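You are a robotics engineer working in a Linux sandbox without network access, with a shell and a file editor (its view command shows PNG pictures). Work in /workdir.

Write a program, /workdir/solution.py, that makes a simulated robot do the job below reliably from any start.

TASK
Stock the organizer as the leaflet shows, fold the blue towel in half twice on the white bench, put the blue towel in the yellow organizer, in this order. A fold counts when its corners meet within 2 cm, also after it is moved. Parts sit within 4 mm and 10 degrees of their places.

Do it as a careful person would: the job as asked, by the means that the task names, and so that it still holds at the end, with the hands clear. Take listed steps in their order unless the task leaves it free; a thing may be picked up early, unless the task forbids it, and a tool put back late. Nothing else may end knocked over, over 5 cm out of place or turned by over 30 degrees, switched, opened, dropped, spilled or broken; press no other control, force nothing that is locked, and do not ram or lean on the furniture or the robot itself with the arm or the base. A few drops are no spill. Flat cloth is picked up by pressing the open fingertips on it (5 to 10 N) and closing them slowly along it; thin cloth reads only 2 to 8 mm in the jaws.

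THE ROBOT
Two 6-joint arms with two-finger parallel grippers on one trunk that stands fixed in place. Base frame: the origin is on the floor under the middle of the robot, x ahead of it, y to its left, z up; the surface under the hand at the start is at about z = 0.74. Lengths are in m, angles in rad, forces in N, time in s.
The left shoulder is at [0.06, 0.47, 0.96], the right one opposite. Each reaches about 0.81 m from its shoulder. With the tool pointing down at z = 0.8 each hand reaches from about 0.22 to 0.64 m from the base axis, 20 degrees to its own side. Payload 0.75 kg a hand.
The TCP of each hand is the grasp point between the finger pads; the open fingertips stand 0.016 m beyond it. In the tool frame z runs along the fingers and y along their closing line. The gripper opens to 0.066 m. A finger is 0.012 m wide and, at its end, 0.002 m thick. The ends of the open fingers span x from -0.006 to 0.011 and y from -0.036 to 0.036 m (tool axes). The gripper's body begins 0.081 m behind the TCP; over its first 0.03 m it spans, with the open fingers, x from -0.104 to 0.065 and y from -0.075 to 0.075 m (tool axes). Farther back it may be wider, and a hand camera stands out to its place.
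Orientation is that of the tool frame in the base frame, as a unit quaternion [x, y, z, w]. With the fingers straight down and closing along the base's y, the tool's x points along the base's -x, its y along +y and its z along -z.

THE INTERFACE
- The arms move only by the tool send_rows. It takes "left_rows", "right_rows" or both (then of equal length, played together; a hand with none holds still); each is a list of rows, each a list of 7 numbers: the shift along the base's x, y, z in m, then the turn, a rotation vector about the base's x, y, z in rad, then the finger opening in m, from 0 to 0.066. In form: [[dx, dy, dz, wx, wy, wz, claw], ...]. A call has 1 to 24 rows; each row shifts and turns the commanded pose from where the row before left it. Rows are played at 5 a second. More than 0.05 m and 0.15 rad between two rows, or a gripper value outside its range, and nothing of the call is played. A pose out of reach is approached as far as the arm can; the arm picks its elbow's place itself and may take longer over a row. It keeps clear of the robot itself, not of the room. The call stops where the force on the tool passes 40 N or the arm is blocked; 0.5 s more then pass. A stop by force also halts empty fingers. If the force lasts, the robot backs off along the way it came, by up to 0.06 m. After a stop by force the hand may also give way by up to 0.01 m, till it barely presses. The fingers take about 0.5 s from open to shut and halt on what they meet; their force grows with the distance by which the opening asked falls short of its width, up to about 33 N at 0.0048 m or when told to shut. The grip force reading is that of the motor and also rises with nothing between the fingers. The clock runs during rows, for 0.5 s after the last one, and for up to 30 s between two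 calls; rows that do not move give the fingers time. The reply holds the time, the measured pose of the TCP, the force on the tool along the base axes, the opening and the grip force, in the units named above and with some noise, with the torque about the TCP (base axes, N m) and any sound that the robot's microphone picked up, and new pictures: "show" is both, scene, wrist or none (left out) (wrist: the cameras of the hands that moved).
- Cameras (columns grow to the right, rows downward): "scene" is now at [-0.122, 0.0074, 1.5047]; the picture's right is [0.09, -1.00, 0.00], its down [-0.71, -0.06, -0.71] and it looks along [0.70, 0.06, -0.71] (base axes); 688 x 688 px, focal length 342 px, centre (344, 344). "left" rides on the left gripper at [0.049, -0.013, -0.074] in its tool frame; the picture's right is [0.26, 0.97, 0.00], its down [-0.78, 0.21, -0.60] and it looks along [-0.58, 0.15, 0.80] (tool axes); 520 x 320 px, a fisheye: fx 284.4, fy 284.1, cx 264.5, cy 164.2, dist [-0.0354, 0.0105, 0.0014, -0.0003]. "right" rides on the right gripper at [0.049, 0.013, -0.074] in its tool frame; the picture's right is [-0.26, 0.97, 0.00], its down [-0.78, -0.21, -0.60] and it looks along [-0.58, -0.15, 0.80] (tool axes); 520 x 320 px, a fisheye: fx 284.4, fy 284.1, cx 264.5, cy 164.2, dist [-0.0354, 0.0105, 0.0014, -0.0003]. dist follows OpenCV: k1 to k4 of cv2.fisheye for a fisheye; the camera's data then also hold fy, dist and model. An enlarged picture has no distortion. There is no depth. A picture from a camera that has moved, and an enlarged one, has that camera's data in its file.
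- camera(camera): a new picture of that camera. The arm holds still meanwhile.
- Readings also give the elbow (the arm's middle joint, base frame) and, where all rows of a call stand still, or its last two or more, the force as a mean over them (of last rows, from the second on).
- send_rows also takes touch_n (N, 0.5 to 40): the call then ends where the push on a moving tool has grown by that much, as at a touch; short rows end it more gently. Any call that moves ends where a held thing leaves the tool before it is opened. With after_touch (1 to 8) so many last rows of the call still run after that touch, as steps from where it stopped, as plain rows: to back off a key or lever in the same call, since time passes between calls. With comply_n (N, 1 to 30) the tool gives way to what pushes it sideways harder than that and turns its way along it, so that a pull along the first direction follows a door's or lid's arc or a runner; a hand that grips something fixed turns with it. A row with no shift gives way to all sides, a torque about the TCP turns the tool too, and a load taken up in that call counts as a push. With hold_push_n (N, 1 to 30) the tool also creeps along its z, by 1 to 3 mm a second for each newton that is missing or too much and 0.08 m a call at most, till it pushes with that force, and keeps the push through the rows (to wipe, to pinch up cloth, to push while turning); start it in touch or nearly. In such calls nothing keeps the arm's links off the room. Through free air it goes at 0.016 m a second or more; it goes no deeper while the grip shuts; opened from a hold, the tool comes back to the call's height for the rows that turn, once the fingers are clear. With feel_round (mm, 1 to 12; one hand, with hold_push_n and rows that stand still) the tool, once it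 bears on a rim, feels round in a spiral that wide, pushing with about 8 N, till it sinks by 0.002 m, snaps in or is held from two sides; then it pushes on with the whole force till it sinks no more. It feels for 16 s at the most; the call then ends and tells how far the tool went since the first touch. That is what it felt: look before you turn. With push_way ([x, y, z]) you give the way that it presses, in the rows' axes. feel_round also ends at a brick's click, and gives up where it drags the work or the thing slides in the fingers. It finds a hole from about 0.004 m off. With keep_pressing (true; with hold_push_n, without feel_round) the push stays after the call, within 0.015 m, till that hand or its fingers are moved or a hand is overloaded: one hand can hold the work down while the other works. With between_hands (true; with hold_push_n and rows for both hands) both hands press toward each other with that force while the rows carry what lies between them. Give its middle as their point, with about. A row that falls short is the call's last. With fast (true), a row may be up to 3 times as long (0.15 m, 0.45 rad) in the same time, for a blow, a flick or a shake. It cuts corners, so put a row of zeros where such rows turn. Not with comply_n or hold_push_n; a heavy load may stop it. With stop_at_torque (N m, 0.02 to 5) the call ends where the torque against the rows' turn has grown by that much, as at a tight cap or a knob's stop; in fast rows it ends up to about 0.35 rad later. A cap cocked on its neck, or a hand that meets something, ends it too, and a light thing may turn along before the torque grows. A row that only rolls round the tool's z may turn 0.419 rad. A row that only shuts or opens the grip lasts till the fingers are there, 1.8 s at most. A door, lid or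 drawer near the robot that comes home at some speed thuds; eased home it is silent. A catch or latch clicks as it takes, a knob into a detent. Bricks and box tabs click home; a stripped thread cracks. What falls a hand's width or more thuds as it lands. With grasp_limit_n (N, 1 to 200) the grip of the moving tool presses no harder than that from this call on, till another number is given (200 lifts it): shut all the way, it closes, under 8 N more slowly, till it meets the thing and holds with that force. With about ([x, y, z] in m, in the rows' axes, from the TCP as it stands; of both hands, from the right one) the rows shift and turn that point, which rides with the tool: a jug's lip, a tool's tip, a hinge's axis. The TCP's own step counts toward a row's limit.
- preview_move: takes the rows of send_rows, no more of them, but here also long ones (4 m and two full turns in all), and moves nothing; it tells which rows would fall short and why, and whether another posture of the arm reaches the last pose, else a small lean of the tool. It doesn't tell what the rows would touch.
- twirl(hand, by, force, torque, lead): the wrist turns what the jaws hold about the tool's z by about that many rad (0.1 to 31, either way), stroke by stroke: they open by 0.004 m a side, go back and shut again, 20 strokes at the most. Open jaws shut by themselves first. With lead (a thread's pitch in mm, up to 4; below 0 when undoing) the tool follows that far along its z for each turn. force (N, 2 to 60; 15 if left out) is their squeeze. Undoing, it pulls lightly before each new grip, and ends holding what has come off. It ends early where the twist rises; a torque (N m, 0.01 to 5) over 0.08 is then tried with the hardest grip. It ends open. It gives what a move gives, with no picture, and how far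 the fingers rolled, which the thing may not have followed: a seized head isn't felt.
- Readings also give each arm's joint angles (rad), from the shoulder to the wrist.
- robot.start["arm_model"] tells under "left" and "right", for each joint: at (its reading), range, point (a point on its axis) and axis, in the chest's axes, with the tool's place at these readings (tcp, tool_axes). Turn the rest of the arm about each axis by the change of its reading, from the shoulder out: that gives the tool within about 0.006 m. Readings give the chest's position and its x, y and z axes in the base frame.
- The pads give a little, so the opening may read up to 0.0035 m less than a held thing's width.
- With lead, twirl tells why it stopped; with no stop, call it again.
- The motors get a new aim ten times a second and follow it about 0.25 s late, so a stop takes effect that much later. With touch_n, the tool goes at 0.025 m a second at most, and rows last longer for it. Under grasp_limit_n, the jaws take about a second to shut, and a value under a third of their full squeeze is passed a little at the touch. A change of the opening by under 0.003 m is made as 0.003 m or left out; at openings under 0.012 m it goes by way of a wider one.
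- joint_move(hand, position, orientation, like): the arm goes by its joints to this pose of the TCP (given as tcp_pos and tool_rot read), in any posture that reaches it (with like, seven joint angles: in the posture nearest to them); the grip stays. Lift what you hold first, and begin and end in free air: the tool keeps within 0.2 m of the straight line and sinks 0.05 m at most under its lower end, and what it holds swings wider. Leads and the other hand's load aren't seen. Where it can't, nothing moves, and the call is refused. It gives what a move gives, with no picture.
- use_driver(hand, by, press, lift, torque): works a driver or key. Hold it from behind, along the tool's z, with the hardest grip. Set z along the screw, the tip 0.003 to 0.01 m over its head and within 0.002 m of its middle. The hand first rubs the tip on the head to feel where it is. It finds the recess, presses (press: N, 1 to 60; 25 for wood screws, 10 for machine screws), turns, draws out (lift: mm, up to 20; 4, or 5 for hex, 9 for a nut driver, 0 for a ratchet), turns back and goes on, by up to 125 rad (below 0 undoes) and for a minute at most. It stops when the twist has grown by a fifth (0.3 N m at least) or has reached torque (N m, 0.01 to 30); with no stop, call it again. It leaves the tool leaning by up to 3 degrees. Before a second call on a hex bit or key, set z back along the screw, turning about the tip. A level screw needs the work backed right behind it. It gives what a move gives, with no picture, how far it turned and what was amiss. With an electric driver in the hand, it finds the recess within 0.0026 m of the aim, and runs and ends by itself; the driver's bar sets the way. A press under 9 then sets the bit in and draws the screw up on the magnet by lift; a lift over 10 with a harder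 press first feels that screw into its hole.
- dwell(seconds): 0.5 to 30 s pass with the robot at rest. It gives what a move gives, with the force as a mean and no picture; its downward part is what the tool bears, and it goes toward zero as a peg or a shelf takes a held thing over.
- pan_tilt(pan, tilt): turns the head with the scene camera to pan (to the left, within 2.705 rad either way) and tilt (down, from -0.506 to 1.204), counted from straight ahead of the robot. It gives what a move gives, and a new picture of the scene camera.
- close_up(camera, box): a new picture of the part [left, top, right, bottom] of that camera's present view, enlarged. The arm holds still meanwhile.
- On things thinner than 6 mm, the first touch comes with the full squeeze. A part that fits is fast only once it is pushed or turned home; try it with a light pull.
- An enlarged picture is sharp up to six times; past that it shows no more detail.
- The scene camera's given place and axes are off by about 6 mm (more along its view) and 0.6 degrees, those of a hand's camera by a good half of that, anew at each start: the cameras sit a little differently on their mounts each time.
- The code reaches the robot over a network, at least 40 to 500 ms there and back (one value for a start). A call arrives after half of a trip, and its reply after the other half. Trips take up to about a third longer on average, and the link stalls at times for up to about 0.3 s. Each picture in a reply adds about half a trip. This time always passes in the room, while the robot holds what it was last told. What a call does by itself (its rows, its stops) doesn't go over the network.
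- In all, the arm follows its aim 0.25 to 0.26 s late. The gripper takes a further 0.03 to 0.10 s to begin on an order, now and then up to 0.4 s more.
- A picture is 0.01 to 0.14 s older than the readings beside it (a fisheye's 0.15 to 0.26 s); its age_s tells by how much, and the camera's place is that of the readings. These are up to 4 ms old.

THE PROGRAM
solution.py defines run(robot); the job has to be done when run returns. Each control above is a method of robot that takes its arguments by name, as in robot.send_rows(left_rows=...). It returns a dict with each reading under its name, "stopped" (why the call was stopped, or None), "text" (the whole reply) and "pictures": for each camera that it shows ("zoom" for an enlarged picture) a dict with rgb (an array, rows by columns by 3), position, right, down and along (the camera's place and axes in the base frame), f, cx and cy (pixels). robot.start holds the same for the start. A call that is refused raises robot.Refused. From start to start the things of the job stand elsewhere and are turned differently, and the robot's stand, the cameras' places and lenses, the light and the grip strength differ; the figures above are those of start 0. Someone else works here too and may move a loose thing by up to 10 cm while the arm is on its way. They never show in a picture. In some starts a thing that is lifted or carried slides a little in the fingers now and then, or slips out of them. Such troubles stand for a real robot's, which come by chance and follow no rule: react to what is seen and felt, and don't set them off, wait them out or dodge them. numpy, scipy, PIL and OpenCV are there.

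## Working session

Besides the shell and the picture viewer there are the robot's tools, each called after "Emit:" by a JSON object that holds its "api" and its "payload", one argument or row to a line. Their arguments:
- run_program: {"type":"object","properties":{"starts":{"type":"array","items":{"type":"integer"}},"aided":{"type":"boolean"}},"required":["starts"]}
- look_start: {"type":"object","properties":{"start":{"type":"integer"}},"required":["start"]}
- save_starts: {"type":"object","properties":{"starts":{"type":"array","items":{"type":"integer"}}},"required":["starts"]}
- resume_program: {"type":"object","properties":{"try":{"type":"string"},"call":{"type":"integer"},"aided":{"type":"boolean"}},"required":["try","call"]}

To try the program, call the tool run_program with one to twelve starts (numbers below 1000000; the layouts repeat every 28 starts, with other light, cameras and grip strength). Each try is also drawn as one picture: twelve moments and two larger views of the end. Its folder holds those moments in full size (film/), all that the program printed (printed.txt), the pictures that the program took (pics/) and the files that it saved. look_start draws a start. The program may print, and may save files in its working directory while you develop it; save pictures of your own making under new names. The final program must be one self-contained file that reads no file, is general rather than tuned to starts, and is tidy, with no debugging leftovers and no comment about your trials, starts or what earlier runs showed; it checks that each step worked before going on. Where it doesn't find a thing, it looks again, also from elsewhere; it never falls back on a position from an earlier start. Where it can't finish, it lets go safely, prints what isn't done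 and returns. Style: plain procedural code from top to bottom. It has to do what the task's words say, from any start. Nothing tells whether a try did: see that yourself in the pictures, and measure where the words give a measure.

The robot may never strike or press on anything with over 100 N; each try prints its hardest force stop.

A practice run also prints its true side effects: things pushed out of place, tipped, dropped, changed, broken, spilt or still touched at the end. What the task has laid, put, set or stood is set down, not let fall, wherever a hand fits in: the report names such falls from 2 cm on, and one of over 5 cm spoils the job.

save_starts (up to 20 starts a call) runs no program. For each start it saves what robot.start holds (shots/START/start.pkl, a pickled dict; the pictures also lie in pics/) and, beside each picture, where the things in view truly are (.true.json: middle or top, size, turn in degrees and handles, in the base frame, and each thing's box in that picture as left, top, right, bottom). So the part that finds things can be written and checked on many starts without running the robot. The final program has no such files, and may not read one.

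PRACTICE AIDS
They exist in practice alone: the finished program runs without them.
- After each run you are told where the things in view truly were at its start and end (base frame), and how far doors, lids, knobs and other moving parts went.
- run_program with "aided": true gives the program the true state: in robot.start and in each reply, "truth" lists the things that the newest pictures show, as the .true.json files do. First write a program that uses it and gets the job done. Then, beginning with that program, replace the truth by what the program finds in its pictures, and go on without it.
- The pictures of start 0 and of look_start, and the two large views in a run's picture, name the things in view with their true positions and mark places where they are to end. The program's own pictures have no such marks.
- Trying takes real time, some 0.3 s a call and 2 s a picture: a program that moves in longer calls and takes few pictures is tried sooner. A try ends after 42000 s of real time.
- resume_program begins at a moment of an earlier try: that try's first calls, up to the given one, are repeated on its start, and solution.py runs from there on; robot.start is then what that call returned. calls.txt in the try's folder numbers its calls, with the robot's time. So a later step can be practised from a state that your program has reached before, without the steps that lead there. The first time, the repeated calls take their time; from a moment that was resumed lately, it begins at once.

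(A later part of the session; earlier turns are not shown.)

View /workdir/view/a.png

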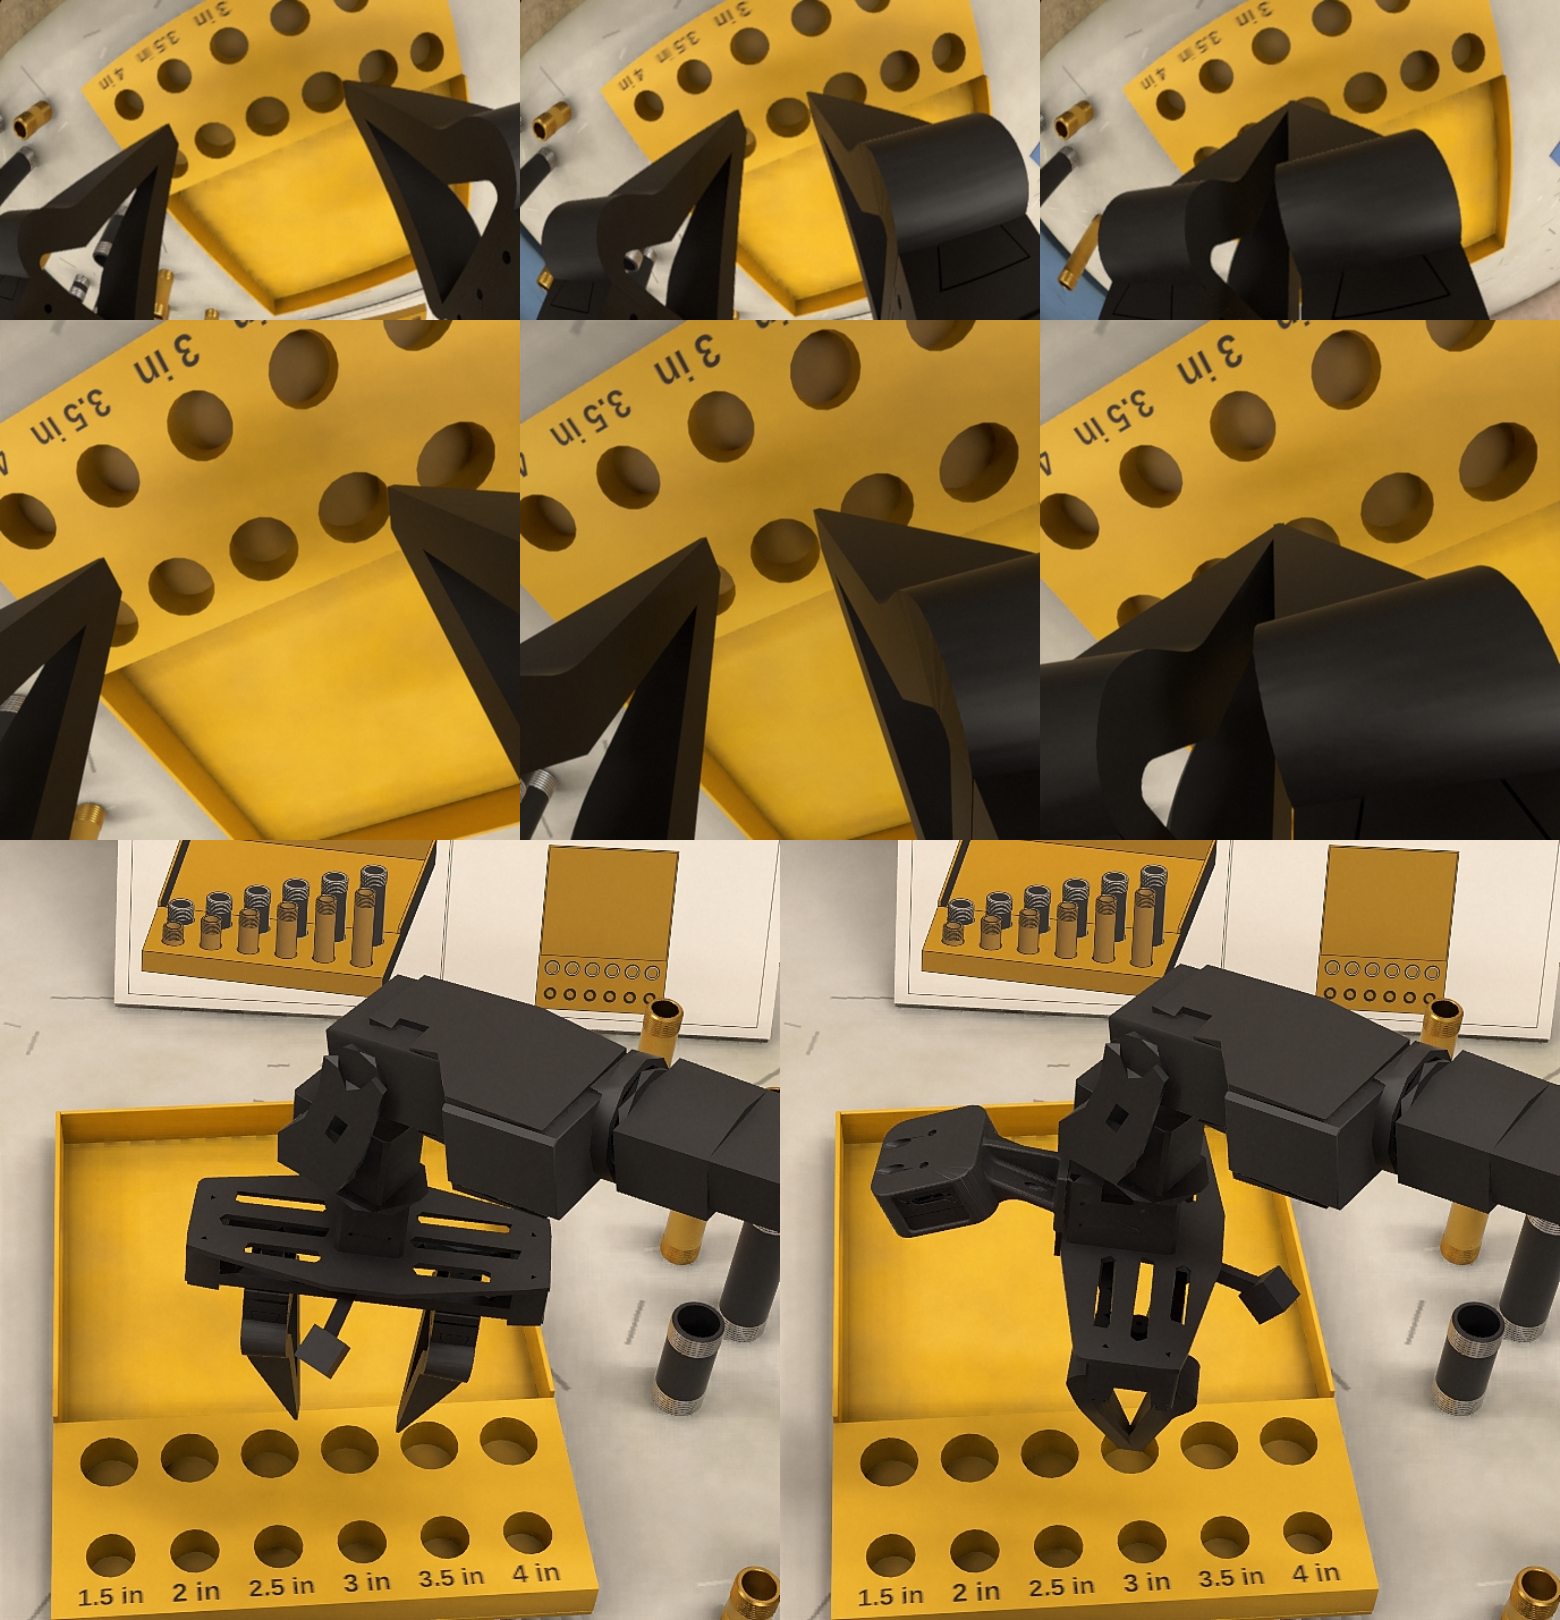

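```bash
cd /workdir; cat > dev/kin0.py <<'E'
import numpy as np,pickle
from scipy.spatial.transform import Rotation as Rot
np.set_printoptions(precision=4,suppress=True,linewidth=200)
J6=[0,1,3,4,5,6]
class Arm:
    def __init__(s,m):
        s.at=np.array(m['at'])[J6]; s.pt=np.array(m['point'])[J6]+[0,0,0.96]; s.ax=np.array(m['axis'])[J6]; s.ax/=np.linalg.norm(s.ax,axis=1)[:,None]
        s.p=np.array(m['tcp'])+[0,0,0.96]; s.R=Rot.from_matrix(np.array(m['tool_axes']).T).as_matrix()
    def fk(s,q):
        R=np.eye(3);t=np.zeros(3);A=[];P=[]
        for i in range(6):
            a=R@s.ax[i];p=R@s.pt[i]+t;A.append(a);P.append(p)
            r=Rot.from_rotvec(a*(q[i]-s.at[i])).as_matrix()
            R=r@R;t=r@(t-p)+p
        p=R@s.p+t;A=np.array(A);P=np.array(P)
        return p,R@s.R,np.vstack([np.cross(A,p-P).T,A.T]),P
    def ik(s,p,R,q):
        q=q.copy()
        for _ in range(30):
            a,B,J,_=s.fk(q); e=np.r_[p-a,Rot.from_matrix(R@B.T).as_rotvec()]
            q+=np.linalg.solve(J.T@J+1e-6*np.eye(6),J.T@e)
        return q
if __name__=='__main__':
    st=pickle.load(open('shots/0/start.pkl','rb'))
    arm=Arm(st['arm_model']['right'])
    p,R,J,P=arm.fk(np.zeros(6));print(p,R,P,J[3:].T,sep='\n')
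    p,R,J,P=Arm(st['arm_model']['left']).fk(np.zeros(6));print(p,R,P,J[3:].T,sep='\n')
    L=pickle.load(open('runs/005_start0/log.pkl','rb'))
    c=np.array([0.36,0,0.86]);Rc=Rot.from_quat(st['right_tool_rot']).as_matrix()
    for t,r in L[:28]:
        if t[0]=='[': c=c+eval(t)
        q=np.array(r['right_joint angles'])[J6]
        p,R,J,P=arm.fk(q)
        qc=arm.ik(c,Rc,q)
        print(t.ljust(15),'fkerr',np.round((p-r['right_tcp_pos'])*1e3,1),'qc-q',np.round((qc-q)*1e3,1),'tau',np.round(J.T@np.r_[r['right_wrist_force'],r['right_moment']],2))
E
python3 dev/kin0.py
```

```text
[ 0.1193 -0.4699  1.7597]
[[ 1.     -0.0008 -0.001 ]
 [ 0.0008  1.     -0.    ]
 [ 0.001   0.      1.    ]]
[[ 0.06   -0.47    0.9119]
 [ 0.06   -0.47    0.96  ]
 [ 0.1195 -0.47    1.26  ]
 [ 0.1195 -0.47    1.46  ]
 [ 0.1195 -0.47    1.56  ]
 [ 0.1194 -0.47    1.6647]]
[[ 0.      0.      1.    ]
 [-0.      1.      0.    ]
 [-0.      1.      0.    ]
 [-0.0002  0.      1.    ]
 [-0.0001  1.      0.    ]
 [-0.0002  0.      1.    ]]
[0.1195 0.47   1.7598]
[[ 1.      0.0005 -0.0007]
 [-0.0005  1.     -0.0001]
 [ 0.0007  0.0001  1.    ]]
[[0.06   0.47   0.912 ]
 [0.06   0.47   0.96  ]
 [0.1195 0.47   1.26  ]
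 [0.1196 0.47   1.46  ]
 [0.1195 0.47   1.56  ]
 [0.1195 0.47   1.6648]]
[[ 0.      0.     -1.    ]
 [-0.0001  1.      0.    ]
 [-0.0001  1.      0.    ]
 [-0.      0.     -1.    ]
 [-0.0002  1.     -0.    ]
 [-0.0001  0.0001 -1.    ]]
go              fkerr [ 0.3 -0.3  0.1] qc-q [ -2.8  29.7 -53.1   1.4  21.6  -4.7] tau [-0.52  2.15  5.49 -0.15  4.39 -0.04]
zero            fkerr [-0.5  0.2  0.5] qc-q [ -4.8  28.7 -50.1   1.4  21.6  -4.7] tau [-0.37  2.32  5.45 -0.07  4.28 -0.01]
zero            fkerr [-0.   0.1  0.5] qc-q [ -4.8  28.7 -50.1   3.4  23.6  -4.7] tau [ 0.05  1.25  4.36  0.11  3.75 -0.01]
[0.003, 0, 0]   fkerr [-0.3 -0.3 -0.2] qc-q [ -6.3  30.8 -53.5   3.3  28.9  -9.2] tau [0.52 2.39 5.87 0.25 4.32 0.05]
[0.003, 0, 0]   fkerr [ 0.8 -0.4 -0.1] qc-q [ -4.7  31.2 -53.3   3.3  29.4  -8.7] tau [0.22 2.8  6.38 0.18 4.6  0.06]
[0.003, 0, 0]   fkerr [ 0.5 -0.2  0.6] qc-q [ -4.2  30.7 -53.6   3.2  30.1  -6.1] tau [0.15 2.99 6.16 0.18 4.32 0.04]
[0.003, 0, 0]   fkerr [0.2 0.  0.6] qc-q [ -5.6  36.6 -63.5   3.2  35.1  -8.5] tau [0.07 2.57 6.05 0.06 4.47 0.03]
[-0.003, 0, 0]  fkerr [0.3 0.  0.1] qc-q [ -1.2  23.7 -43.6   3.2  27.1  -2.1] tau [-0.3  -0.69 -0.29 -0.06 -0.   -0.02]
[-0.003, 0, 0]  fkerr [-0.3  0.2 -0.2] qc-q [ -1.7  15.2 -34.3   3.3  19.4  -1.7] tau [-0.45 -2.22 -3.42 -0.15 -2.06 -0.  ]
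[-0.003, 0, 0]  fkerr [ 0.   0.1 -0.5] qc-q [ -0.3   6.8 -41.5   3.3  23.9  -0.2] tau [-0.4  -2.03 -3.73 -0.11 -2.41 -0.05]
[-0.003, 0, 0]  fkerr [-0.1  0.6  0.9] qc-q [ -1.8   0.7 -32.1   3.4  19.6  -0.7] tau [-0.37 -2.48 -4.91 -0.14 -3.27 -0.05]
[0, 0.003, 0]   fkerr [ 0.4 -0.2  0.8] qc-q [  0.1  13.5 -53.3   3.4  30.   -1.9] tau [-0.57  2.74  4.15 -0.13  2.42 -0.01]
[0, 0.003, 0]   fkerr [-0.1 -0.1 -0.3] qc-q [  1.   24.6 -59.3   3.4  32.9  -1. ] tau [-0.19  2.91  5.37 -0.04  3.59 -0.03]
[0, 0.003, 0]   fkerr [-0.   0.5 -0. ] qc-q [ -0.2  36.3 -67.4   3.4  38.3  -1.2] tau [-0.05  2.93  6.28  0.05  4.55  0.02]
[0, 0.003, 0]   fkerr [-0.4  0.2  0.1] qc-q [ -0.4  36.5 -65.6   3.5  37.3  -0.4] tau [-0.54  2.43  5.89 -0.13  4.5  -0.02]
[0, -0.003, 0]  fkerr [-0.2 -0.   0.7] qc-q [ -3.2  21.3 -45.4   3.4  26.3  -3.2] tau [ 0.27 -2.85 -3.47  0.17 -1.79  0.01]
[0, -0.003, 0]  fkerr [-0.5  0.3  0.5] qc-q [ -3.    7.6 -36.3   3.4  20.9  -4. ] tau [ 0.24 -2.27 -4.35  0.21 -2.94  0.07]
[0, -0.003, 0]  fkerr [ 0.  -0.1  0.4] qc-q [ -1.9  -4.5 -32.3   3.4  17.   -4.9] tau [ 0.12 -2.15 -5.21  0.11 -3.83  0.07]
[0, -0.003, 0]  fkerr [-0.1  0.1 -0.6] qc-q [ -1.8 -15.3 -38.1   3.4  21.6  -4.7] tau [ 0.28 -1.04 -5.98  0.14 -5.05  0.04]
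[0, 0, 0.003]   fkerr [-0.2 -0.2 -0.2] qc-q [ -1.8 -12.9 -44.2   3.4  29.4  -4.7] tau [-0.36 -1.59 -5.86 -0.12 -4.87 -0.01]
[0, 0, 0.003]   fkerr [-0.1  0.2  0.3] qc-q [ -1.8 -11.5 -49.5   3.4  28.2  -4.7] tau [ 0.82  3.6   1.54  0.36 -0.58  0.06]
[0, 0, 0.003]   fkerr [0.  0.4 0.3] qc-q [ -1.8 -13.9 -47.    3.3  28.2  -2.7] tau [-0.39  3.63  2.   -0.13 -0.15  0.01]
[0, 0, 0.003]   fkerr [-0.3  0.1 -0.4] qc-q [ -1.8 -16.3 -47.7   3.3  29.2  -2.7] tau [ 0.41  3.3   0.87  0.18 -1.11 -0.03]
[0, 0, -0.003]  fkerr [0.2 0.6 1. ] qc-q [ -1.8 -11.9 -40.    3.3  21.2  -2.7] tau [ 0.14  1.19 -1.36  0.08 -1.88  0.01]
[0, 0, -0.003]  fkerr [-0.5 -0.2 -0.1] qc-q [ -1.8  -9.5 -36.5   3.4  16.2  -2.7] tau [ 0.5  -0.31 -2.82  0.22 -2.39 -0.  ]
[0, 0, -0.003]  fkerr [-0.3  0.1  0.2] qc-q [ -1.8  -6.9 -29.2   3.4  12.4  -2.7] tau [-0.1   0.3  -0.96  0.02 -0.88  0.04]
[0, 0, -0.003]  fkerr [-0.3  0.   0.1] qc-q [ -1.8  -3.3 -26.1   3.4  12.6  -4.7] tau [ 0.2  -2.06 -4.91  0.08 -3.51 -0.01]
g               fkerr [-0.1  0.4  0.1] qc-q [ -1.8  -3.3 -26.1   3.4  14.6  -2.7] tau [-0.05 -1.69 -4.29  0.03 -3.11  0.02]
```

```bash
cd /workdir
cat > dev/base.py <<'E'
import numpy as np, pickle, time
from scipy.spatial.transform import Rotation as Rot
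SH={'left':np.array([0.06,0.47,0.96]),'right':np.array([0.06,-0.47,0.96])}
def rz(a): c,s=np.cos(a),np.sin(a); return np.array([[c,-s,0],[s,c,0],[0,0,1.]])
def ry(a): c,s=np.cos(a),np.sin(a); return np.array([[c,0,s],[0,1,0],[-s,0,c]])
UP=np.hypot(0.0595,0.3); BEND=np.arctan2(0.0595,0.3)
def fk(side,q):
    R1=rz(q[0])@ry(q[1]); R2=R1@ry(q[2]); R=R2@rz(q[3])@ry(q[4])@rz(q[5])
    return SH[side]+R1@[0.0595,0,0.3]+R2@[0,0,0.3]+R@[0,0,0.1998],R
def ik(side,p,R):
    w=p-R[:,2]*0.1998-SH[side]; r=np.hypot(w[0],w[1]); d=np.linalg.norm(w)
    c=(d*d-UP*UP-0.09)/(2*UP*0.3)
    e=np.arccos(np.clip(c,-1,1))
    q0=np.arctan2(w[1],w[0]); q1=np.arctan2(r,w[2])-np.arctan2(0.3*np.sin(e),UP+0.3*np.cos(e))-BEND; q2=e+BEND
    M=(rz(q0)@ry(q1+q2)).T@R
    return np.array([q0,q1,q2,np.arctan2(M[1,2],M[0,2]),np.arccos(np.clip(M[2,2],-1,1)),np.arctan2(M[2,1],-M[2,0])])
DOWN=np.diag([-1.,1,-1])
def pose(r,side): return np.array(r[side+'_tcp_pos']),Rot.from_quat(r[side+'_tool_rot']).as_matrix()
def row(a,b,g): return [*(b[0]-a[0]),*Rot.from_matrix(b[1]@a[1].T).as_rotvec(),g]
def line(a,b,n):
    w=Rot.from_matrix(b[1]@a[1].T).as_rotvec()
    return [(a[0]+(b[0]-a[0])*k/n,Rot.from_rotvec(w*k/n).as_matrix()@a[1]) for k in range(1,n+1)]
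def nrows(a,b,v=0.04): return max(1,int(np.ceil(max(np.linalg.norm(b[0]-a[0])/v,Rot.from_matrix(b[1]@a[1].T).magnitude()/0.14))))
E
cat dev/base.py - > solution.py <<'E'
LOG=[]
def run(robot):
    t0=time.time()
    s=robot.start
    cmd={h:pose(s,h) for h in SH}
    def send(tag,paths,g=0.066,**kw):
        a={}
        for h,P in paths.items():
            a[h+'_rows']=[row(x,y,g) for x,y in zip([cmd[h]]+P[:-1],P)]; cmd[h]=P[-1]
        r=robot.send_rows(**a,**kw); LOG.append((tag,dict(cmd),r)); return r
    def go(tag,T,**kw):
        n=max(nrows(cmd[h],T[h]) for h in T)
        return send(tag,{h:line(cmd[h],T[h],n) for h in T},**kw)
    LOG.append(('start',dict(cmd),s))
    go('park',{'left':(np.array([0.25,0.7,1.0]),DOWN),'right':(np.array([0.25,-0.7,1.0]),DOWN)})
    r=robot.camera(camera='scene'); LOG.append(('scene',None,r))
    org=[t for t in s['truth'] if t['name']=='yellow organizer'][0]
    c=np.array(org['centre']); a=np.radians(org['yaw']+90); H=c+rz(a)@[-0.11,0,0]
    P=s['pictures']['scene']; v=H-P['position']; u=P['cx']+P['f']*(v@P['right'])/(v@P['along']); w=P['cy']+P['f']*(v@P['down'])/(v@P['along'])
    LOG.append(('zoom',None,robot.close_up(camera='scene',box=[int(u-75),int(w-90),int(u+75),int(w+60)])))
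    for rad,z in ((0.3,0.93),(0.45,0.93),(0.55,0.93)):
        T={h:(SH[h]*[1,1,0]+[rad,0,z],DOWN) for h in SH}
        go('post',T)
        q={h:ik(h,*T[h]) for h in SH}
        sg=np.array([1,1,-1,1,1,1.])
        for d in (0.06,0.0,-0.01,-0.02,-0.06,0.0,0.01,0.02,0.02):
            go('j%g'%d,{h:fk(h,q[h]+sg*d) for h in SH})
    go('park',{'left':(np.array([0.25,0.7,1.0]),DOWN)})
    for dx,dy,z,yaw in ((0.05,-0.06,0.9,0),(0.05,0.04,0.9,0),(0.05,0,0.85,0),(0.03,0,0.95,0),(0.03,0.04,0.88,0.7),(0,0.04,0.88,1.4),(0.03,-0.04,0.88,-0.7),(0,-0.05,0.88,-1.4),(0.05,-0.06,0.9,0)):
        go('cal',{'right':(np.r_[H[:2]+[dx,dy],z],rz(yaw)@DOWN)})
        LOG.append(('calpic',dict(cmd),send('hold',{'right':[cmd['right']]},show='wrist')))
    for t,c,r in LOG: r.pop('text',None)
    pickle.dump(LOG,open('log.pkl','wb'))
    print('real',time.time()-t0)
E
```

```text
(no output)
```

Emit:
{"api": "run_program", "payload": {
  "starts": [0,1,8],
  "aided": true
}}

```text
start 0: the program ran to its end; ended at 70 s after 52 calls; force stops 0; side effects: none; picture: runs/006_start0/film.png
truly, at the start (base frame, m): yellow organizer middle [0.462, 0.026, 0.755], turned -81.0 degrees; brass pipe nipple middle [0.318, -0.196, 0.759], turned -177.0 degrees; brass pipe nipple middle [0.632, -0.241, 0.765], turned 127.0 degrees; brass pipe nipple middle [0.553, -0.187, 0.772], turned 106.0 degrees; brass pipe nipple middle [0.576, -0.286, 0.778], turned -31.0 degrees; brass pipe nipple middle [0.661, -0.173, 0.784], turned -54.0 degrees; brass pipe nipple middle [0.438, -0.279, 0.791], turned -87.0 degrees; black pipe nipple middle [0.552, -0.35, 0.759], turned -84.0 degrees; black pipe nipple middle [0.343, -0.355, 0.765], turned -179.0 degrees; black pipe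 nipple middle [0.451, -0.177, 0.772], turned -65.0 degrees; black pipe nipple middle [0.296, -0.277, 0.778], turned 66.0 degrees; black pipe nipple middle [0.35, -0.257, 0.784], turned 119.0 degrees; black pipe nipple middle [0.504, -0.215, 0.791], turned 176.0 degrees; blue towel middle [0.475, 0.37, 0.755], its own corners [[0.439, 0.372, 0.741], [0.402, 0.289, 0.764], [0.508, 0.244, 0.741], [0.585, 0.468, 0.741]], 36% lying open; white bench top [0.595, 0.215, 0.74], turned -90.0 degrees; yellow organizer top [0.516, 0.034, 0.744], turned -81.0 degrees
truly, at the end (base frame, m): yellow organizer middle [0.462, 0.026, 0.755], turned -81.0 degrees; brass pipe nipple middle [0.318, -0.196, 0.759], turned -177.0 degrees; brass pipe nipple middle [0.632, -0.241, 0.765], turned 127.0 degrees; brass pipe nipple middle [0.553, -0.187, 0.772], turned 106.0 degrees; brass pipe nipple middle [0.576, -0.286, 0.778], turned -31.0 degrees; brass pipe nipple middle [0.661, -0.173, 0.784], turned -54.0 degrees; brass pipe nipple middle [0.438, -0.279, 0.791], turned -87.0 degrees; black pipe nipple middle [0.552, -0.35, 0.759], turned -84.0 degrees; black pipe nipple middle [0.343, -0.355, 0.765], turned -179.0 degrees; black pipe nipple middle [0.451, -0.177, 0.772], turned -65.0 degrees; black pipe nipple middle [0.296, -0.277, 0.778], turned 66.0 degrees; black pipe nipple middle [0.35, -0.257, 0.784], turned 119.0 degrees; black pipe nipple middle [0.504, -0.215, 0.791], turned 176.0 degrees; blue towel middle [0.475, 0.37, 0.755], its own corners [[0.439, 0.372, 0.741], [0.402, 0.289, 0.764], [0.508, 0.244, 0.741], [0.585, 0.468, 0.741]], 36% lying open; white bench top [0.595, 0.215, 0.74], turned -90.0 degrees; yellow organizer top [0.516, 0.034, 0.744], turned -81.0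 degrees
real 177.85425329208374

start 1: the program ran to its end; ended at 67 s after 52 calls; force stops 0; side effects: none; picture: runs/006_start1/film.png
truly, at the start (base frame, m): yellow organizer middle [0.446, -0.05, 0.755], turned -85.0 degrees; brass pipe nipple middle [0.336, -0.472, 0.759], turned 51.0 degrees; brass pipe nipple middle [0.516, -0.472, 0.765], turned -138.0 degrees; brass pipe nipple middle [0.331, -0.346, 0.772], turned -148.0 degrees; brass pipe nipple middle [0.554, -0.382, 0.778], turned -109.0 degrees; brass pipe nipple middle [0.467, -0.331, 0.784], turned -79.0 degrees; brass pipe nipple middle [0.523, -0.337, 0.791], turned -104.0 degrees; black pipe nipple middle [0.323, -0.417, 0.759], turned 140.0 degrees; black pipe nipple middle [0.461, -0.405, 0.765], turned -107.0 degrees; black pipe nipple middle [0.614, -0.409, 0.772], turned -130.0 degrees; black pipe nipple middle [0.602, -0.286, 0.778], turned -171.0 degrees; black pipe nipple middle [0.404, -0.255, 0.784], turned 164.0 degrees; black pipe nipple middle [0.399, -0.379, 0.791], turned -154.0 degrees; blue towel middle [0.504, 0.28, 0.757], its own corners [[0.467, 0.289, 0.741], [0.41, 0.219, 0.771], [0.48, 0.223, 0.769], [0.613, 0.371, 0.741]], 29% lying open; white bench top [0.595, 0.115, 0.74], turned -90.0 degrees; yellow organizer top [0.501, -0.045, 0.744], turned -85.0 degrees
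truly, at the end (base frame, m): yellow organizer middle [0.446, -0.05, 0.755], turned -85.0 degrees; brass pipe nipple middle [0.336, -0.472, 0.759], turned 51.0 degrees; brass pipe nipple middle [0.516, -0.472, 0.765], turned -138.0 degrees; brass pipe nipple middle [0.331, -0.346, 0.772], turned -148.0 degrees; brass pipe nipple middle [0.554, -0.382, 0.778], turned -109.0 degrees; brass pipe nipple middle [0.467, -0.331, 0.784], turned -79.0 degrees; brass pipe nipple middle [0.523, -0.337, 0.791], turned -104.0 degrees; black pipe nipple middle [0.323, -0.417, 0.759], turned 140.0 degrees; black pipe nipple middle [0.461, -0.405, 0.765], turned -107.0 degrees; black pipe nipple middle [0.614, -0.409, 0.772], turned -130.0 degrees; black pipe nipple middle [0.602, -0.286, 0.778], turned -171.0 degrees; black pipe nipple middle [0.404, -0.255, 0.784], turned 164.0 degrees; black pipe nipple middle [0.399, -0.379, 0.791], turned -154.0 degrees; blue towel middle [0.504, 0.28, 0.757], its own corners [[0.467, 0.289, 0.741], [0.41, 0.219, 0.771], [0.48, 0.223, 0.769], [0.613, 0.371, 0.741]], 29% lying open; white bench top [0.595, 0.115, 0.74], turned -90.0 degrees; yellow organizer top [0.501, -0.045, 0.744], turned -85.0 degrees
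real 178.3314824104309

start 8: the program ran to its end; ended at 66 s after 52 calls; force stops 0; side effects: none; picture: runs/006_start8/film.png
truly, at the start (base frame, m): yellow organizer middle [0.463, 0.069, 0.755], turned -90.0 degrees; brass pipe nipple middle [0.351, -0.344, 0.759], turned -5.0 degrees; brass pipe nipple middle [0.392, -0.268, 0.765], turned 15.0 degrees; brass pipe nipple middle [0.575, -0.324, 0.772], turned -14.0 degrees; brass pipe nipple middle [0.585, -0.185, 0.778], turned -59.0 degrees; brass pipe nipple middle [0.66, -0.266, 0.784], turned -92.0 degrees; brass pipe nipple middle [0.402, -0.135, 0.791], turned -70.0 degrees; black pipe nipple middle [0.542, -0.383, 0.759], turned -26.0 degrees; black pipe nipple middle [0.44, -0.207, 0.765], turned 59.0 degrees; black pipe nipple middle [0.319, -0.215, 0.772], turned -148.0 degrees; black pipe nipple middle [0.31, -0.29, 0.778], turned -125.0 degrees; black pipe nipple middle [0.387, -0.215, 0.784], turned 111.0 degrees; black pipe nipple middle [0.578, -0.233, 0.791], turned -139.0 degrees; blue towel middle [0.55, 0.379, 0.755], its own corners [[0.518, 0.353, 0.741], [0.513, 0.286, 0.771], [0.61, 0.261, 0.741], [0.599, 0.508, 0.741]], 34% lying open; white bench top [0.595, 0.215, 0.74], turned -90.0 degrees; yellow organizer top [0.518, 0.069, 0.744], turned -90.0 degrees
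truly, at the end (base frame, m): yellow organizer middle [0.463, 0.069, 0.755], turned -90.0 degrees; brass pipe nipple middle [0.351, -0.344, 0.759], turned -5.0 degrees; brass pipe nipple middle [0.392, -0.268, 0.765], turned 15.0 degrees; brass pipe nipple middle [0.575, -0.324, 0.772], turned -14.0 degrees; brass pipe nipple middle [0.585, -0.185, 0.778], turned -59.0 degrees; brass pipe nipple middle [0.66, -0.266, 0.784], turned -92.0 degrees; brass pipe nipple middle [0.402, -0.135, 0.791], turned -70.0 degrees; black pipe nipple middle [0.542, -0.383, 0.759], turned -26.0 degrees; black pipe nipple middle [0.44, -0.207, 0.765], turned 59.0 degrees; black pipe nipple middle [0.319, -0.215, 0.772], turned -148.0 degrees; black pipe nipple middle [0.31, -0.29, 0.778], turned -125.0 degrees; black pipe nipple middle [0.387, -0.215, 0.784], turned 111.0 degrees; black pipe nipple middle [0.578, -0.233, 0.791], turned -139.0 degrees; blue towel middle [0.55, 0.379, 0.755], its own corners [[0.518, 0.353, 0.741], [0.513, 0.286, 0.771], [0.61, 0.261, 0.741], [0.599, 0.508, 0.741]], 34% lying open; white bench top [0.595, 0.215, 0.74], turned -90.0 degrees; yellow organizer top [0.518, 0.069, 0.744], turned -90.0 degrees
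real 169.899023771286
```

```bash
cd /workdir; ls runs; cat runs/00[6-8]*/printed.txt
```

```text
002_start1
004_start0
005_start0
006_start0
006_start1
006_start8
real 177.85425329208374
real 178.3314824104309
real 169.899023771286
```

```bash
cd /workdir; cat > dev/an1.py <<'E'
exec(open('dev/base.py').read())
np.set_printoptions(precision=1,suppress=True,linewidth=200)
for s,hs in ((0,['left','right']),(1,['right'])):
  L=pickle.load(open(f'runs/006_start{s}/log.pkl','rb'))
  for h in hs:
    print(s,h)
    for t,c,r in L:
        if c is None or (t[:3]=='cal' and (h=='left' or t=='cal')): continue
        q=ik(h,*pose(r,h)); qc=ik(h,*c[h])
        print(t.ljust(7),np.round((qc-q)*1e3).astype(int),(pose(r,h)[0]-c[h][0])*1e3,np.array(r[h+'_wrist_force']))
E
python3 dev/an1.py
```

```text
0 left
start   [0 0 0 0 0 0] [0. 0. 0.] [-0.4  0.4  0.6]
park    [  0   2   9  20 -32  -8] [ 0.4 -5.6  3.5] [-5.9 -7.4 -3. ]
post    [-12  15   8  15 -30 -19] [-2.8  0.9  6.8] [-9.6  0.6 -0.6]
j0.06   [  1  12   9  21 -19  -7] [-0.2 -4.3  6.1] [-10.3  -0.2  -3.3]
j0      [-11 -22  20  15 -22 -15] [ 1.7  0.5 -1.2] [12.6  0.6 -0.2]
j-0.01  [ -7 -17  16  10 -21 -16] [ 0.6  0.2 -0.7] [12.5  0.   0.6]
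j-0.02  [ -9 -11   7  11 -14 -15] [-0.6  0.6 -1.2] [12.4  1.2  0.1]
j-0.06  [ -9  -9  10  10 -19 -14] [-0.7  0.8 -0.1] [11.8  0.5  0.8]
j0      [ -1  20 -11  25  -3  -6] [-3.6 -4.1  3.1] [-10.8   0.4  -2.5]
j0.01   [-2 15 -7 19 -6 -8] [-3.  -2.9  2.5] [-10.2  -0.7  -1.8]
j0.02   [ -3  13  -1  19 -12 -11] [-2.3 -2.6  3.5] [-9.9 -0.6 -2.1]
j0.02   [ -4  12   0  19 -12 -11] [-2.1 -2.4  3.6] [-10.1  -0.7  -1.6]
post    [ -3  16 -21  10   1  -6] [-5.5 -0.6  1.3] [-13.8   0.3  -2.3]
j0.06   [-3  9 -4 22 -8 -9] [-2.5 -3.1  2.8] [-15.4  -1.6  -2.4]
j0      [-10 -35  17  16 -20 -15] [ -0.4   1.4 -10.8] [17.8  0.7 -0.1]
j-0.01  [-10 -32  13  15 -19 -12] [ -1.1   1.6 -10.7] [17.6  1.5 -0.3]
j-0.02  [ -8 -31  13  16 -22 -11] [ -1.4   0.5 -10.1] [17.   0.2 -0.6]
j-0.06  [ -9 -31  18  11 -26 -14] [-0.4  2.  -8.4] [17.4 -0.8  0.3]
j0      [-2 15 -5 21 -7 -4] [-2.6 -3.2  5.1] [-14.5   1.2  -3. ]
j0.01   [ -5  11   1  20 -14  -6] [-2.1 -1.5  5. ] [-14.6  -0.3  -1.6]
j0.02   [ -5  17  -9  22  -4 -12] [-2.8 -1.8  5. ] [-10.9  -0.7  -0.1]
j0.02   [-5 14 -8 15 -4 -9] [-2.6 -0.9  4. ] [-11.2  -0.2  -1.1]
post    [-6 10 -9 16 -7 -2] [-2.9  0.   2.6] [-17.4   1.1  -2. ]
j0.06   [-3  6 -3 22 -5 -5] [-1.2 -2.9  2.4] [-19.3  -1.9  -2.3]
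j0      [ -3 -47  21   8 -18  -1] [ -1.   -0.1 -19.7] [29.   0.9  1.1]
j-0.01  [ -4 -49  24   8 -21   0] [ -1.    0.5 -19.6] [26.1  0.3  0.4]
j-0.02  [ -5 -51  28  10 -22  -2] [ -0.3   0.7 -19.7] [27.9  0.7  2.4]
j-0.06  [ -5 -35   3  11  -8  -6] [ -1.7   0.9 -18.4] [26.3 -1.6  2.3]
j0      [-1  1  2 16 -9  1] [-1.4 -2.9  1.3] [-24.2   0.2  -4.6]
j0.01   [ 2  2  3 16 -9  4] [-1.  -4.4  1.9] [-24.6  -0.7  -3.7]
j0.02   [-1  2 -1 18 -3  1] [-0.7 -2.9  0.9] [-21.7  -0.4  -3.6]
j0.02   [-1  3 -2 18 -2  1] [-0.8 -2.8  0.8] [-9.  -0.7  0.2]
park    [-11 -14  17  13 -28 -20] [-1.   0.1  0.8] [7.8 9.  1.1]
hold    [-17 -12  15  16 -31 -22] [-2.7 -0.1  0.7] [6.1 7.3 0.1]
hold    [-17 -11  14  16 -31 -23] [-3.  -0.3  0.8] [ 5.9  7.5 -1.6]
hold    [-18  -9  12  15 -32 -24] [-3.6 -0.6  0.9] [ 5.8  5.5 -1.5]
hold    [-18  -8  11  15 -32 -24] [-3.8 -0.8  1. ] [ 5.6  6.5 -2.1]
hold    [-19  -8  11  15 -33 -24] [-3.9 -0.9  1.2] [ 4.6  5.6 -2. ]
hold    [-19  -7  12  15 -33 -22] [-4.  -1.   1.4] [ 3.6  3.7 -2.1]
hold    [-18  -6  12  16 -34 -21] [-4.  -1.2  1.7] [ 4.1  3.5 -1.4]
hold    [-18  -6  12  15 -35 -21] [-4.1 -1.3  1.9] [ 3.5  4.1 -1.3]
hold    [-17  -4  11  14 -34 -20] [-4.1 -1.4  2.2] [ 2.9  3.6 -1.4]
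0 right
start   [0 0 0 0 0 0] [0. 0. 0.] [ 0.5 -0.7 -0.1]
park    [ 17  30 -22 -19 -28  17] [-8.8  9.1  2.4] [-5.3  8.  -3.1]
post    [ 10  30 -19 -13 -17  10] [-8.8 -0.6  3.7] [-10.   -0.3  -0.8]
j0.06   [ 10  31 -20 -13  -4  10] [-6.2 -0.8  4.5] [-11.5  -1.2  -2.6]
j0      [  3  -1   0 -20 -22  10] [-4.6  2.7 -0.4] [12.4 -0.5  0.8]
j-0.01  [  4  -2   3 -16 -23   9] [-3.7  1.9  0.3] [12.4  0.1  0. ]
j-0.02  [  3  -5   5 -22 -25  12] [-3.3  3.  -0. ] [12.2  0.4  0.1]
j-0.06  [  5  -8  10 -24 -28  15] [-2.3  2.7  0. ] [12.1 -0.5  0.5]
j0      [  9  30 -15 -11  -7  14] [-5.7 -0.7  4.9] [-9.4 -0.3 -3.7]
j0.01   [  9  25  -8 -14 -12  11] [-4.1 -0.   5.6] [-9.9 -0.2 -2.4]
j0.02   [ 11  21  -5 -11 -13  17] [-3.8 -1.4  4.9] [-9.7 -0.5 -3.2]
j0.02   [ 11  19  -3 -11 -16  18] [-3.5 -1.3  5. ] [-10.7  -1.1  -3.5]
post    [  1  13  -5 -21 -10   3] [-3.1  3.5  4.4] [-14.8   1.   -3.1]
j0.06   [  9   6   4 -14 -13   8] [-0.8 -1.5  4.2] [-15.9  -1.7  -2.8]
j0      [  6 -35  24 -21 -25  10] [ 0.8  1.4 -9.1] [17.6 -0.3 -0.5]
j-0.01  [  4 -38  26 -20 -27   3] [ 1.   1.9 -9.4] [19.   0.1 -0.4]
j-0.02  [  5 -32  18 -19 -24   9] [-0.5  1.4 -9.1] [18.7 -0.6  0.2]
j-0.06  [  5 -28  11 -22 -18  11] [-1.2  1.8 -9.7] [17.  -0.6  0.1]
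j0      [ 12  17 -20 -11   9  20] [-3.6 -3.5  1.9] [-14.8   0.8  -2.4]
j0.01   [  8  13  -9 -11  -7   8] [-3.3 -1.6  3.5] [-16.3  -0.5  -3.7]
j0.02   [ 10  14  -9 -11  -3  13] [-2.6 -2.6  3.7] [-15.4  -0.2  -2.7]
j0.02   [ 11  11  -4 -16  -6  14] [-2.  -1.8  3.7] [-13.9   0.5  -2.5]
post    [  7   2  -6 -20  -3   3] [-1.6  0.4 -0.5] [-25.    0.5  -4.2]
j0.06   [  6   5  -8 -17  -1   8] [-1.5 -0.1  0.8] [-26.2   0.   -3.4]
j0      [  4 -41  15 -22 -21   2] [ -2.5   2.3 -17.7] [29.2  0.7  2.4]
j-0.01  [  6 -42  14 -21 -20   4] [ -2.6   1.2 -19.1] [18.7  0.7 -0.6]
j-0.02  [  4 -40  15 -15 -21   2] [ -2.3   0.8 -17.6] [28.5 -1.1  2. ]
j-0.06  [  5 -29   5 -21 -17   5] [ -3.    1.5 -15.1] [27.3 -1.6  2.3]
j0      [  3  17 -15  -8  -4   1] [-3.5 -0.2  5. ] [-24.2   0.5  -5.2]
j0.01   [  7  17 -14 -14  -3   5] [-3.  -0.8  5.4] [-21.7  -0.3  -4.4]
j0.02   [  6  20 -22 -12   3   6] [-3.3 -0.9  4.2] [-25.    0.4  -5.1]
j0.02   [  6  17 -17 -14  -1   7] [-3.2 -0.7  4.3] [-24.6  -1.1  -5.4]
park    [  6  15 -14 -14  -3   6] [-2.9 -0.5  4.4] [-19.3  -0.6  -2.6]
hold    [  2  14 -25  -4  16   4] [-1.3 -1.7 -0.1] [-13.1 -16.1  -2.3]
calpic  [  2  14 -25  -4  16   4] [-1.3 -1.7 -0.1] [-13.1 -16.1  -2.3]
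hold    [ 37  57 -85  -2  41  39] [  0.5 -38.    1.9] [1.4 1.4 3.2]
calpic  [ 37  57 -85  -2  41  39] [  0.5 -38.    1.9] [1.4 1.4 3.2]
hold    [  41  157 -384   -3  179   39] [ -5.  -44.3 -23.2] [ 0.7  1.4 -6.3]
calpic  [  41  157 -384   -3  179   39] [ -5.  -44.3 -23.2] [ 0.7  1.4 -6.3]
hold    [  43  270 -591   -4  286   45] [  1.6 -38.2 -21.2] [-0.6 -1.8 -6.6]
calpic  [  43  270 -591   -4  286   45] [  1.6 -38.2 -21.2] [-0.6 -1.8 -6.6]
hold    [  37  251 -481  -12  224   26] [ -3.4 -41.5   0.9] [-13.1 -20.8  -1. ]
calpic  [  37  251 -481  -12  224   26] [ -3.4 -41.5   0.9] [-13.1 -20.8  -1. ]
hold    [  41  282 -620  -19  288   37] [ -2.  -42.7 -20. ] [15.  23.7 -1.3]
calpic  [  41  282 -620  -19  288   37] [ -2.  -42.7 -20. ] [15.  23.7 -1.3]
hold    [  34  101 -232   15  101   35] [ -4.9 -40.4 -13.9] [ 7.3 10.4 -3.3]
calpic  [  34  101 -232   15  101   35] [ -4.9 -40.4 -13.9] [ 7.3 10.4 -3.3]
hold    [  34   80 -187   22   63   27] [ -3.2 -41.6 -12.4] [12.3 14.2 -1.4]
calpic  [  34   80 -187   22   63   27] [ -3.2 -41.6 -12.4] [12.3 14.2 -1.4]
hold    [  44  138 -239   -3  107   41] [ -3.9 -39.2   2.3] [-11.6 -12.9  -2.4]
calpic  [  44  138 -239   -3  107   41] [ -3.9 -39.2   2.3] [-11.6 -12.9  -2.4]
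1 right
start   [0 0 0 0 0 0] [0. 0. 0.] [-0.1 -0.2  0.7]
park    [  1  13  -1 -17 -19   7] [-0.8  5.5  3.6] [-6.4  8.8 -4.8]
post    [ 11  22  -3 -18 -21  17] [-4.7 -0.1  5.7] [-10.5  -0.5  -0.8]
j0.06   [11 22 -4 -4 -8  9] [-1.8 -2.7  6. ] [-10.3  -0.6  -3.1]
j0      [ -1  -8  21 -20 -30  10] [0.9 3.8 3.5] [12.   1.4 -0.1]
j-0.01  [ -1  -7  16 -19 -23   7] [0.5 3.7 2.2] [12.9  1.3  1.1]
j-0.02  [ -1  -9  18 -16 -26   9] [0.8 3.  2.4] [13.2  0.3  0.6]
j-0.06  [ -1 -13  20 -20 -21  11] [2.2 3.6 1.4] [12.2  0.3  0.9]
j0      [ 8 20 -1 -7 -8 13] [-1.6 -1.1  5.5] [-10.4  -0.9  -2.4]
j0.01   [ 2 18 -2 -6 -8  0] [-1.8  0.5  4.8] [-11.1  -1.3  -2.8]
j0.02   [ 5 17 -1 -5 -7  8] [-1.4 -0.7  4.8] [-10.1  -0.9  -3.3]
j0.02   [ 6 17  1 -7 -9  9] [-1.1 -0.5  5.3] [-10.4  -1.2  -2.6]
post    [ -3  19 -18 -10   1   2] [-4.5  3.2  3.3] [-14.    0.   -2.7]
j0.06   [  4  14 -13  -6   2   3] [-2.7 -0.8  2.9] [-15.9  -1.7  -3. ]
j0      [ -2 -32  11 -15 -11   2] [ -0.2   3.7 -11.2] [17.   1.1 -0.6]
j-0.01  [  0 -29   4 -14  -2   1] [ -0.1   2.9 -11.6] [18.3 -0.8  0.3]
j-0.02  [ -4 -24   1 -11  -3   2] [ -0.9   3.8 -10.4] [17.5 -0.1  1.2]
j-0.06  [  0 -26   7 -17 -10   4] [-0.5  3.2 -9.9] [16.5  0.2  0.2]
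j0      [  9  13 -15  -8  10  12] [-1.9 -2.5  1.3] [-15.1  -0.9  -3.2]
j0.01   [ 10  11 -10  -9   1  15] [-2.3 -2.7  2. ] [-14.8   0.2  -3.9]
j0.02   [  7  14 -17  -5   9  15] [-2.6 -2.4  1.4] [-15.4  -0.8  -2.7]
j0.02   [  7  13 -15  -7   6  13] [-2.6 -1.7  1.5] [-15.3  -1.1  -3.3]
post    [ -5  -1  -3 -18   4  -2] [ 0.1  6.2 -1.3] [-24.8   0.6  -4.4]
j0.06   [ 1  0  0 -6  4 -4] [ 0.8  0.9 -0.2] [-23.6  -1.   -4. ]
j0      [ -1 -39   8 -10  -6   2] [ -0.9   2.3 -18.7] [29.7 -0.7  1.9]
j-0.01  [  1 -40   9 -18  -8   3] [ -1.    3.2 -19.1] [28.6  0.4  1.9]
j-0.02  [  2 -40   9 -14  -7   6] [ -0.8   1.4 -19.2] [26.7 -0.3  2.1]
j-0.06  [  2 -40  10 -15  -9   3] [ -0.6   2.  -19.3] [28.6 -2.8  2.2]
j0      [ 5  6 -6 -6 -1  5] [-1.1 -1.5  1.7] [-25.5  -0.3  -4.7]
j0.01   [  7   9 -12 -10   6   6] [-0.8 -2.   1.7] [-21.2  -1.2  -3.7]
j0.02   [  3   8 -11  -8   6   2] [-0.9 -0.2  1.1] [-24.5   0.   -3.8]
j0.02   [  3   5  -5 -10   1   2] [-0.7  0.3  1.1] [-25.4  -0.1  -4.8]
park    [  2   3  -3 -10   0   1] [-0.5  0.7  1.1] [-20.4  -0.1  -2.4]
hold    [-2 13 -6  2  0 -5] [-1.3 -0.2  4.5] [ -8.7 -11.8  -1.4]
calpic  [-2 13 -6  2  0 -5] [-1.3 -0.2  4.5] [ -8.7 -11.8  -1.4]
hold    [  1  -7  21   5 -10   1] [2.6 0.9 2.1] [-14.  -20.1  -2.6]
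calpic  [  1  -7  21   5 -10   1] [2.6 0.9 2.1] [-14.  -20.1  -2.6]
hold    [-10 -24 -10   5   5 -12] [ -6.3  -1.2 -15.4] [12.2 18.  -2.8]
calpic  [-10 -24 -10   5   5 -12] [ -6.3  -1.2 -15.4] [12.2 18.  -2.8]
hold    [ -4 -33  -5   6   3  -4] [ -1.2  -0.6 -18.6] [ 0.6 -1.3 -6.8]
calpic  [ -4 -33  -5   6   3  -4] [ -1.2  -0.6 -18.6] [ 0.6 -1.3 -6.8]
hold    [  5  13 -23  -4   5  -1] [-0.7 -4.2  0.3] [-11.  -16.4   0.5]
calpic  [  5  13 -23  -4   5  -1] [-0.7 -4.2  0.3] [-11.  -16.4   0.5]
hold    [ 13 -37  11 -20  -7  10] [  1.6  -3.  -16.6] [12.5 17.9 -2. ]
calpic  [ 13 -37  11 -20  -7  10] [  1.6  -3.  -16.6] [12.5 17.9 -2. ]
hold    [-10 -37  18  21 -18 -12] [ -1.7  -0.3 -12.8] [11.2 14.3 -1.6]
calpic  [-10 -37  18  21 -18 -12] [ -1.7  -0.3 -12.8] [11.2 14.3 -1.6]
hold    [-11 -39  28  25 -38 -17] [ -1.5  -1.1 -10.3] [10.  13.1 -3. ]
calpic  [-11 -39  28  25 -38 -17] [ -1.5  -1.1 -10.3] [10.  13.1 -3. ]
hold    [ -6  11 -13   6  11 -10] [-2.   0.3  1.4] [-11.2 -11.   -1. ]
calpic  [ -6  11 -13   6  11 -10] [-2.   0.3  1.4] [-11.2 -11.   -1. ]
```

```bash
cd /workdir
cat > dev/an2.py <<'E'
exec(open('dev/base.py').read())
import cv2
from scipy.optimize import least_squares
np.set_printoptions(precision=2,suppress=True,linewidth=200)
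def rays(P,uv):
    x=(uv[:,0]-P['cx'])/P['f']; y=(uv[:,1]-P['cy'])/P.get('fy',P['f'])
    if 'dist' in P:
        td=np.hypot(x,y); t=td.copy(); k=P['dist']
        for _ in range(8): t=td/(1+k[0]*t**2+k[1]*t**4+k[2]*t**6+k[3]*t**8)
        s=np.sin(t)/np.maximum(td,1e-9); return np.c_[x*s,y*s,np.cos(t)]
    d=np.c_[x,y,np.ones(len(x))]; return d/np.linalg.norm(d,axis=1)[:,None]
def camR(P): return np.c_[P['right'],P['down'],P['along']]
def holes(P,z=0.765):
    im=cv2.GaussianBlur(P['rgb'].astype(np.float32),(0,0),0.7); R=im[...,0]
    yel=(im[...,0]-im[...,2])>0.45*im[...,0]
    lvl=np.percentile(R[yel],60)
    m=(R<0.8*lvl).astype(np.uint8)
    out=[]
    for c in cv2.findContours(m,cv2.RETR_LIST,cv2.CHAIN_APPROX_NONE)[0]:
        if len(c)<50: continue
        c=c[:,0].astype(float); e=cv2.fitEllipse(c.astype(np.float32))
        if abs(cv2.contourArea(c.astype(np.float32))/(np.pi*e[1][0]*e[1][1]/4)-1)>0.012 or e[1][0]<0.5*e[1][1]: continue
        if c.min()<1 or c[:,0].max()>R.shape[1]-2: continue
        n=c-e[0]; c=c+0.45*n/np.linalg.norm(n,axis=1)[:,None]
        d=rays(P,c+0.0)@camR(P).T; p=P['position']+d*((z-P['position'][2])/d[:,2])[:,None]
        ctr=p[:,:2].mean(0); r=np.linalg.norm(p[:,:2]-ctr,axis=1).mean()
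        if 0.009<r<0.02: out.append((ctr,r,c))
    return out
if __name__=='__main__':
  for s in (0,1,8):
    L=pickle.load(open(f'runs/006_start{s}/log.pkl','rb'))
    org=[t for t in L[0][2]['truth'] if t['name']=='yellow organizer'][0]
    P=[r for t,c,r in L if t=='zoom'][0]['pictures']['zoom']
    H=holes(P); a=np.radians(org['yaw']+90)
    A=np.array([np.r_[(rz(-a)[:2,:2]@(c-org['centre'][:2])),2*r] for c,r,_ in H])*1e3
    A=A[np.lexsort((A[:,1],A[:,2]>A[:,2].mean()))]
    print(s,A.T,sep='\n')
E
python3 dev/an2.py
```

```text
0
[[-130.92 -130.56 -130.27 -129.98 -129.76 -129.37  -78.48  -78.19  -77.87  -77.57  -77.23  -77.08]
 [-100.82  -61.18  -21.4    18.28   57.95   97.66 -101.13  -61.48  -21.84   17.94   57.54   97.29]
 [  23.39   23.42   23.41   23.46   23.42   23.42   28.57   28.61   28.59   28.65   28.66   28.67]]
1
[[-138.1  -138.01 -137.69 -137.62 -137.59 -137.47  -84.62  -84.51  -84.46  -84.34  -84.29  -84.19]
 [-107.64  -67.4   -26.88   13.46   53.87   94.19 -107.77  -67.51  -27.08   13.17   53.58   93.96]
 [  23.7    23.74   23.77   23.86   23.74   23.85   29.06   29.13   29.07   29.1    29.11   29.11]]
8
[[-132.09 -131.87 -131.56 -131.38 -131.13 -130.81  -79.35  -79.16  -78.89  -78.63  -78.38  -78.  ]
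 [-104.12  -64.23  -24.38   15.37   55.21   95.07 -104.35  -64.62  -24.8    15.13   54.98   94.84]
 [  23.58   23.54   23.53   23.58   23.55   23.66   28.83   28.81   28.8    28.89   28.93   28.91]]
```

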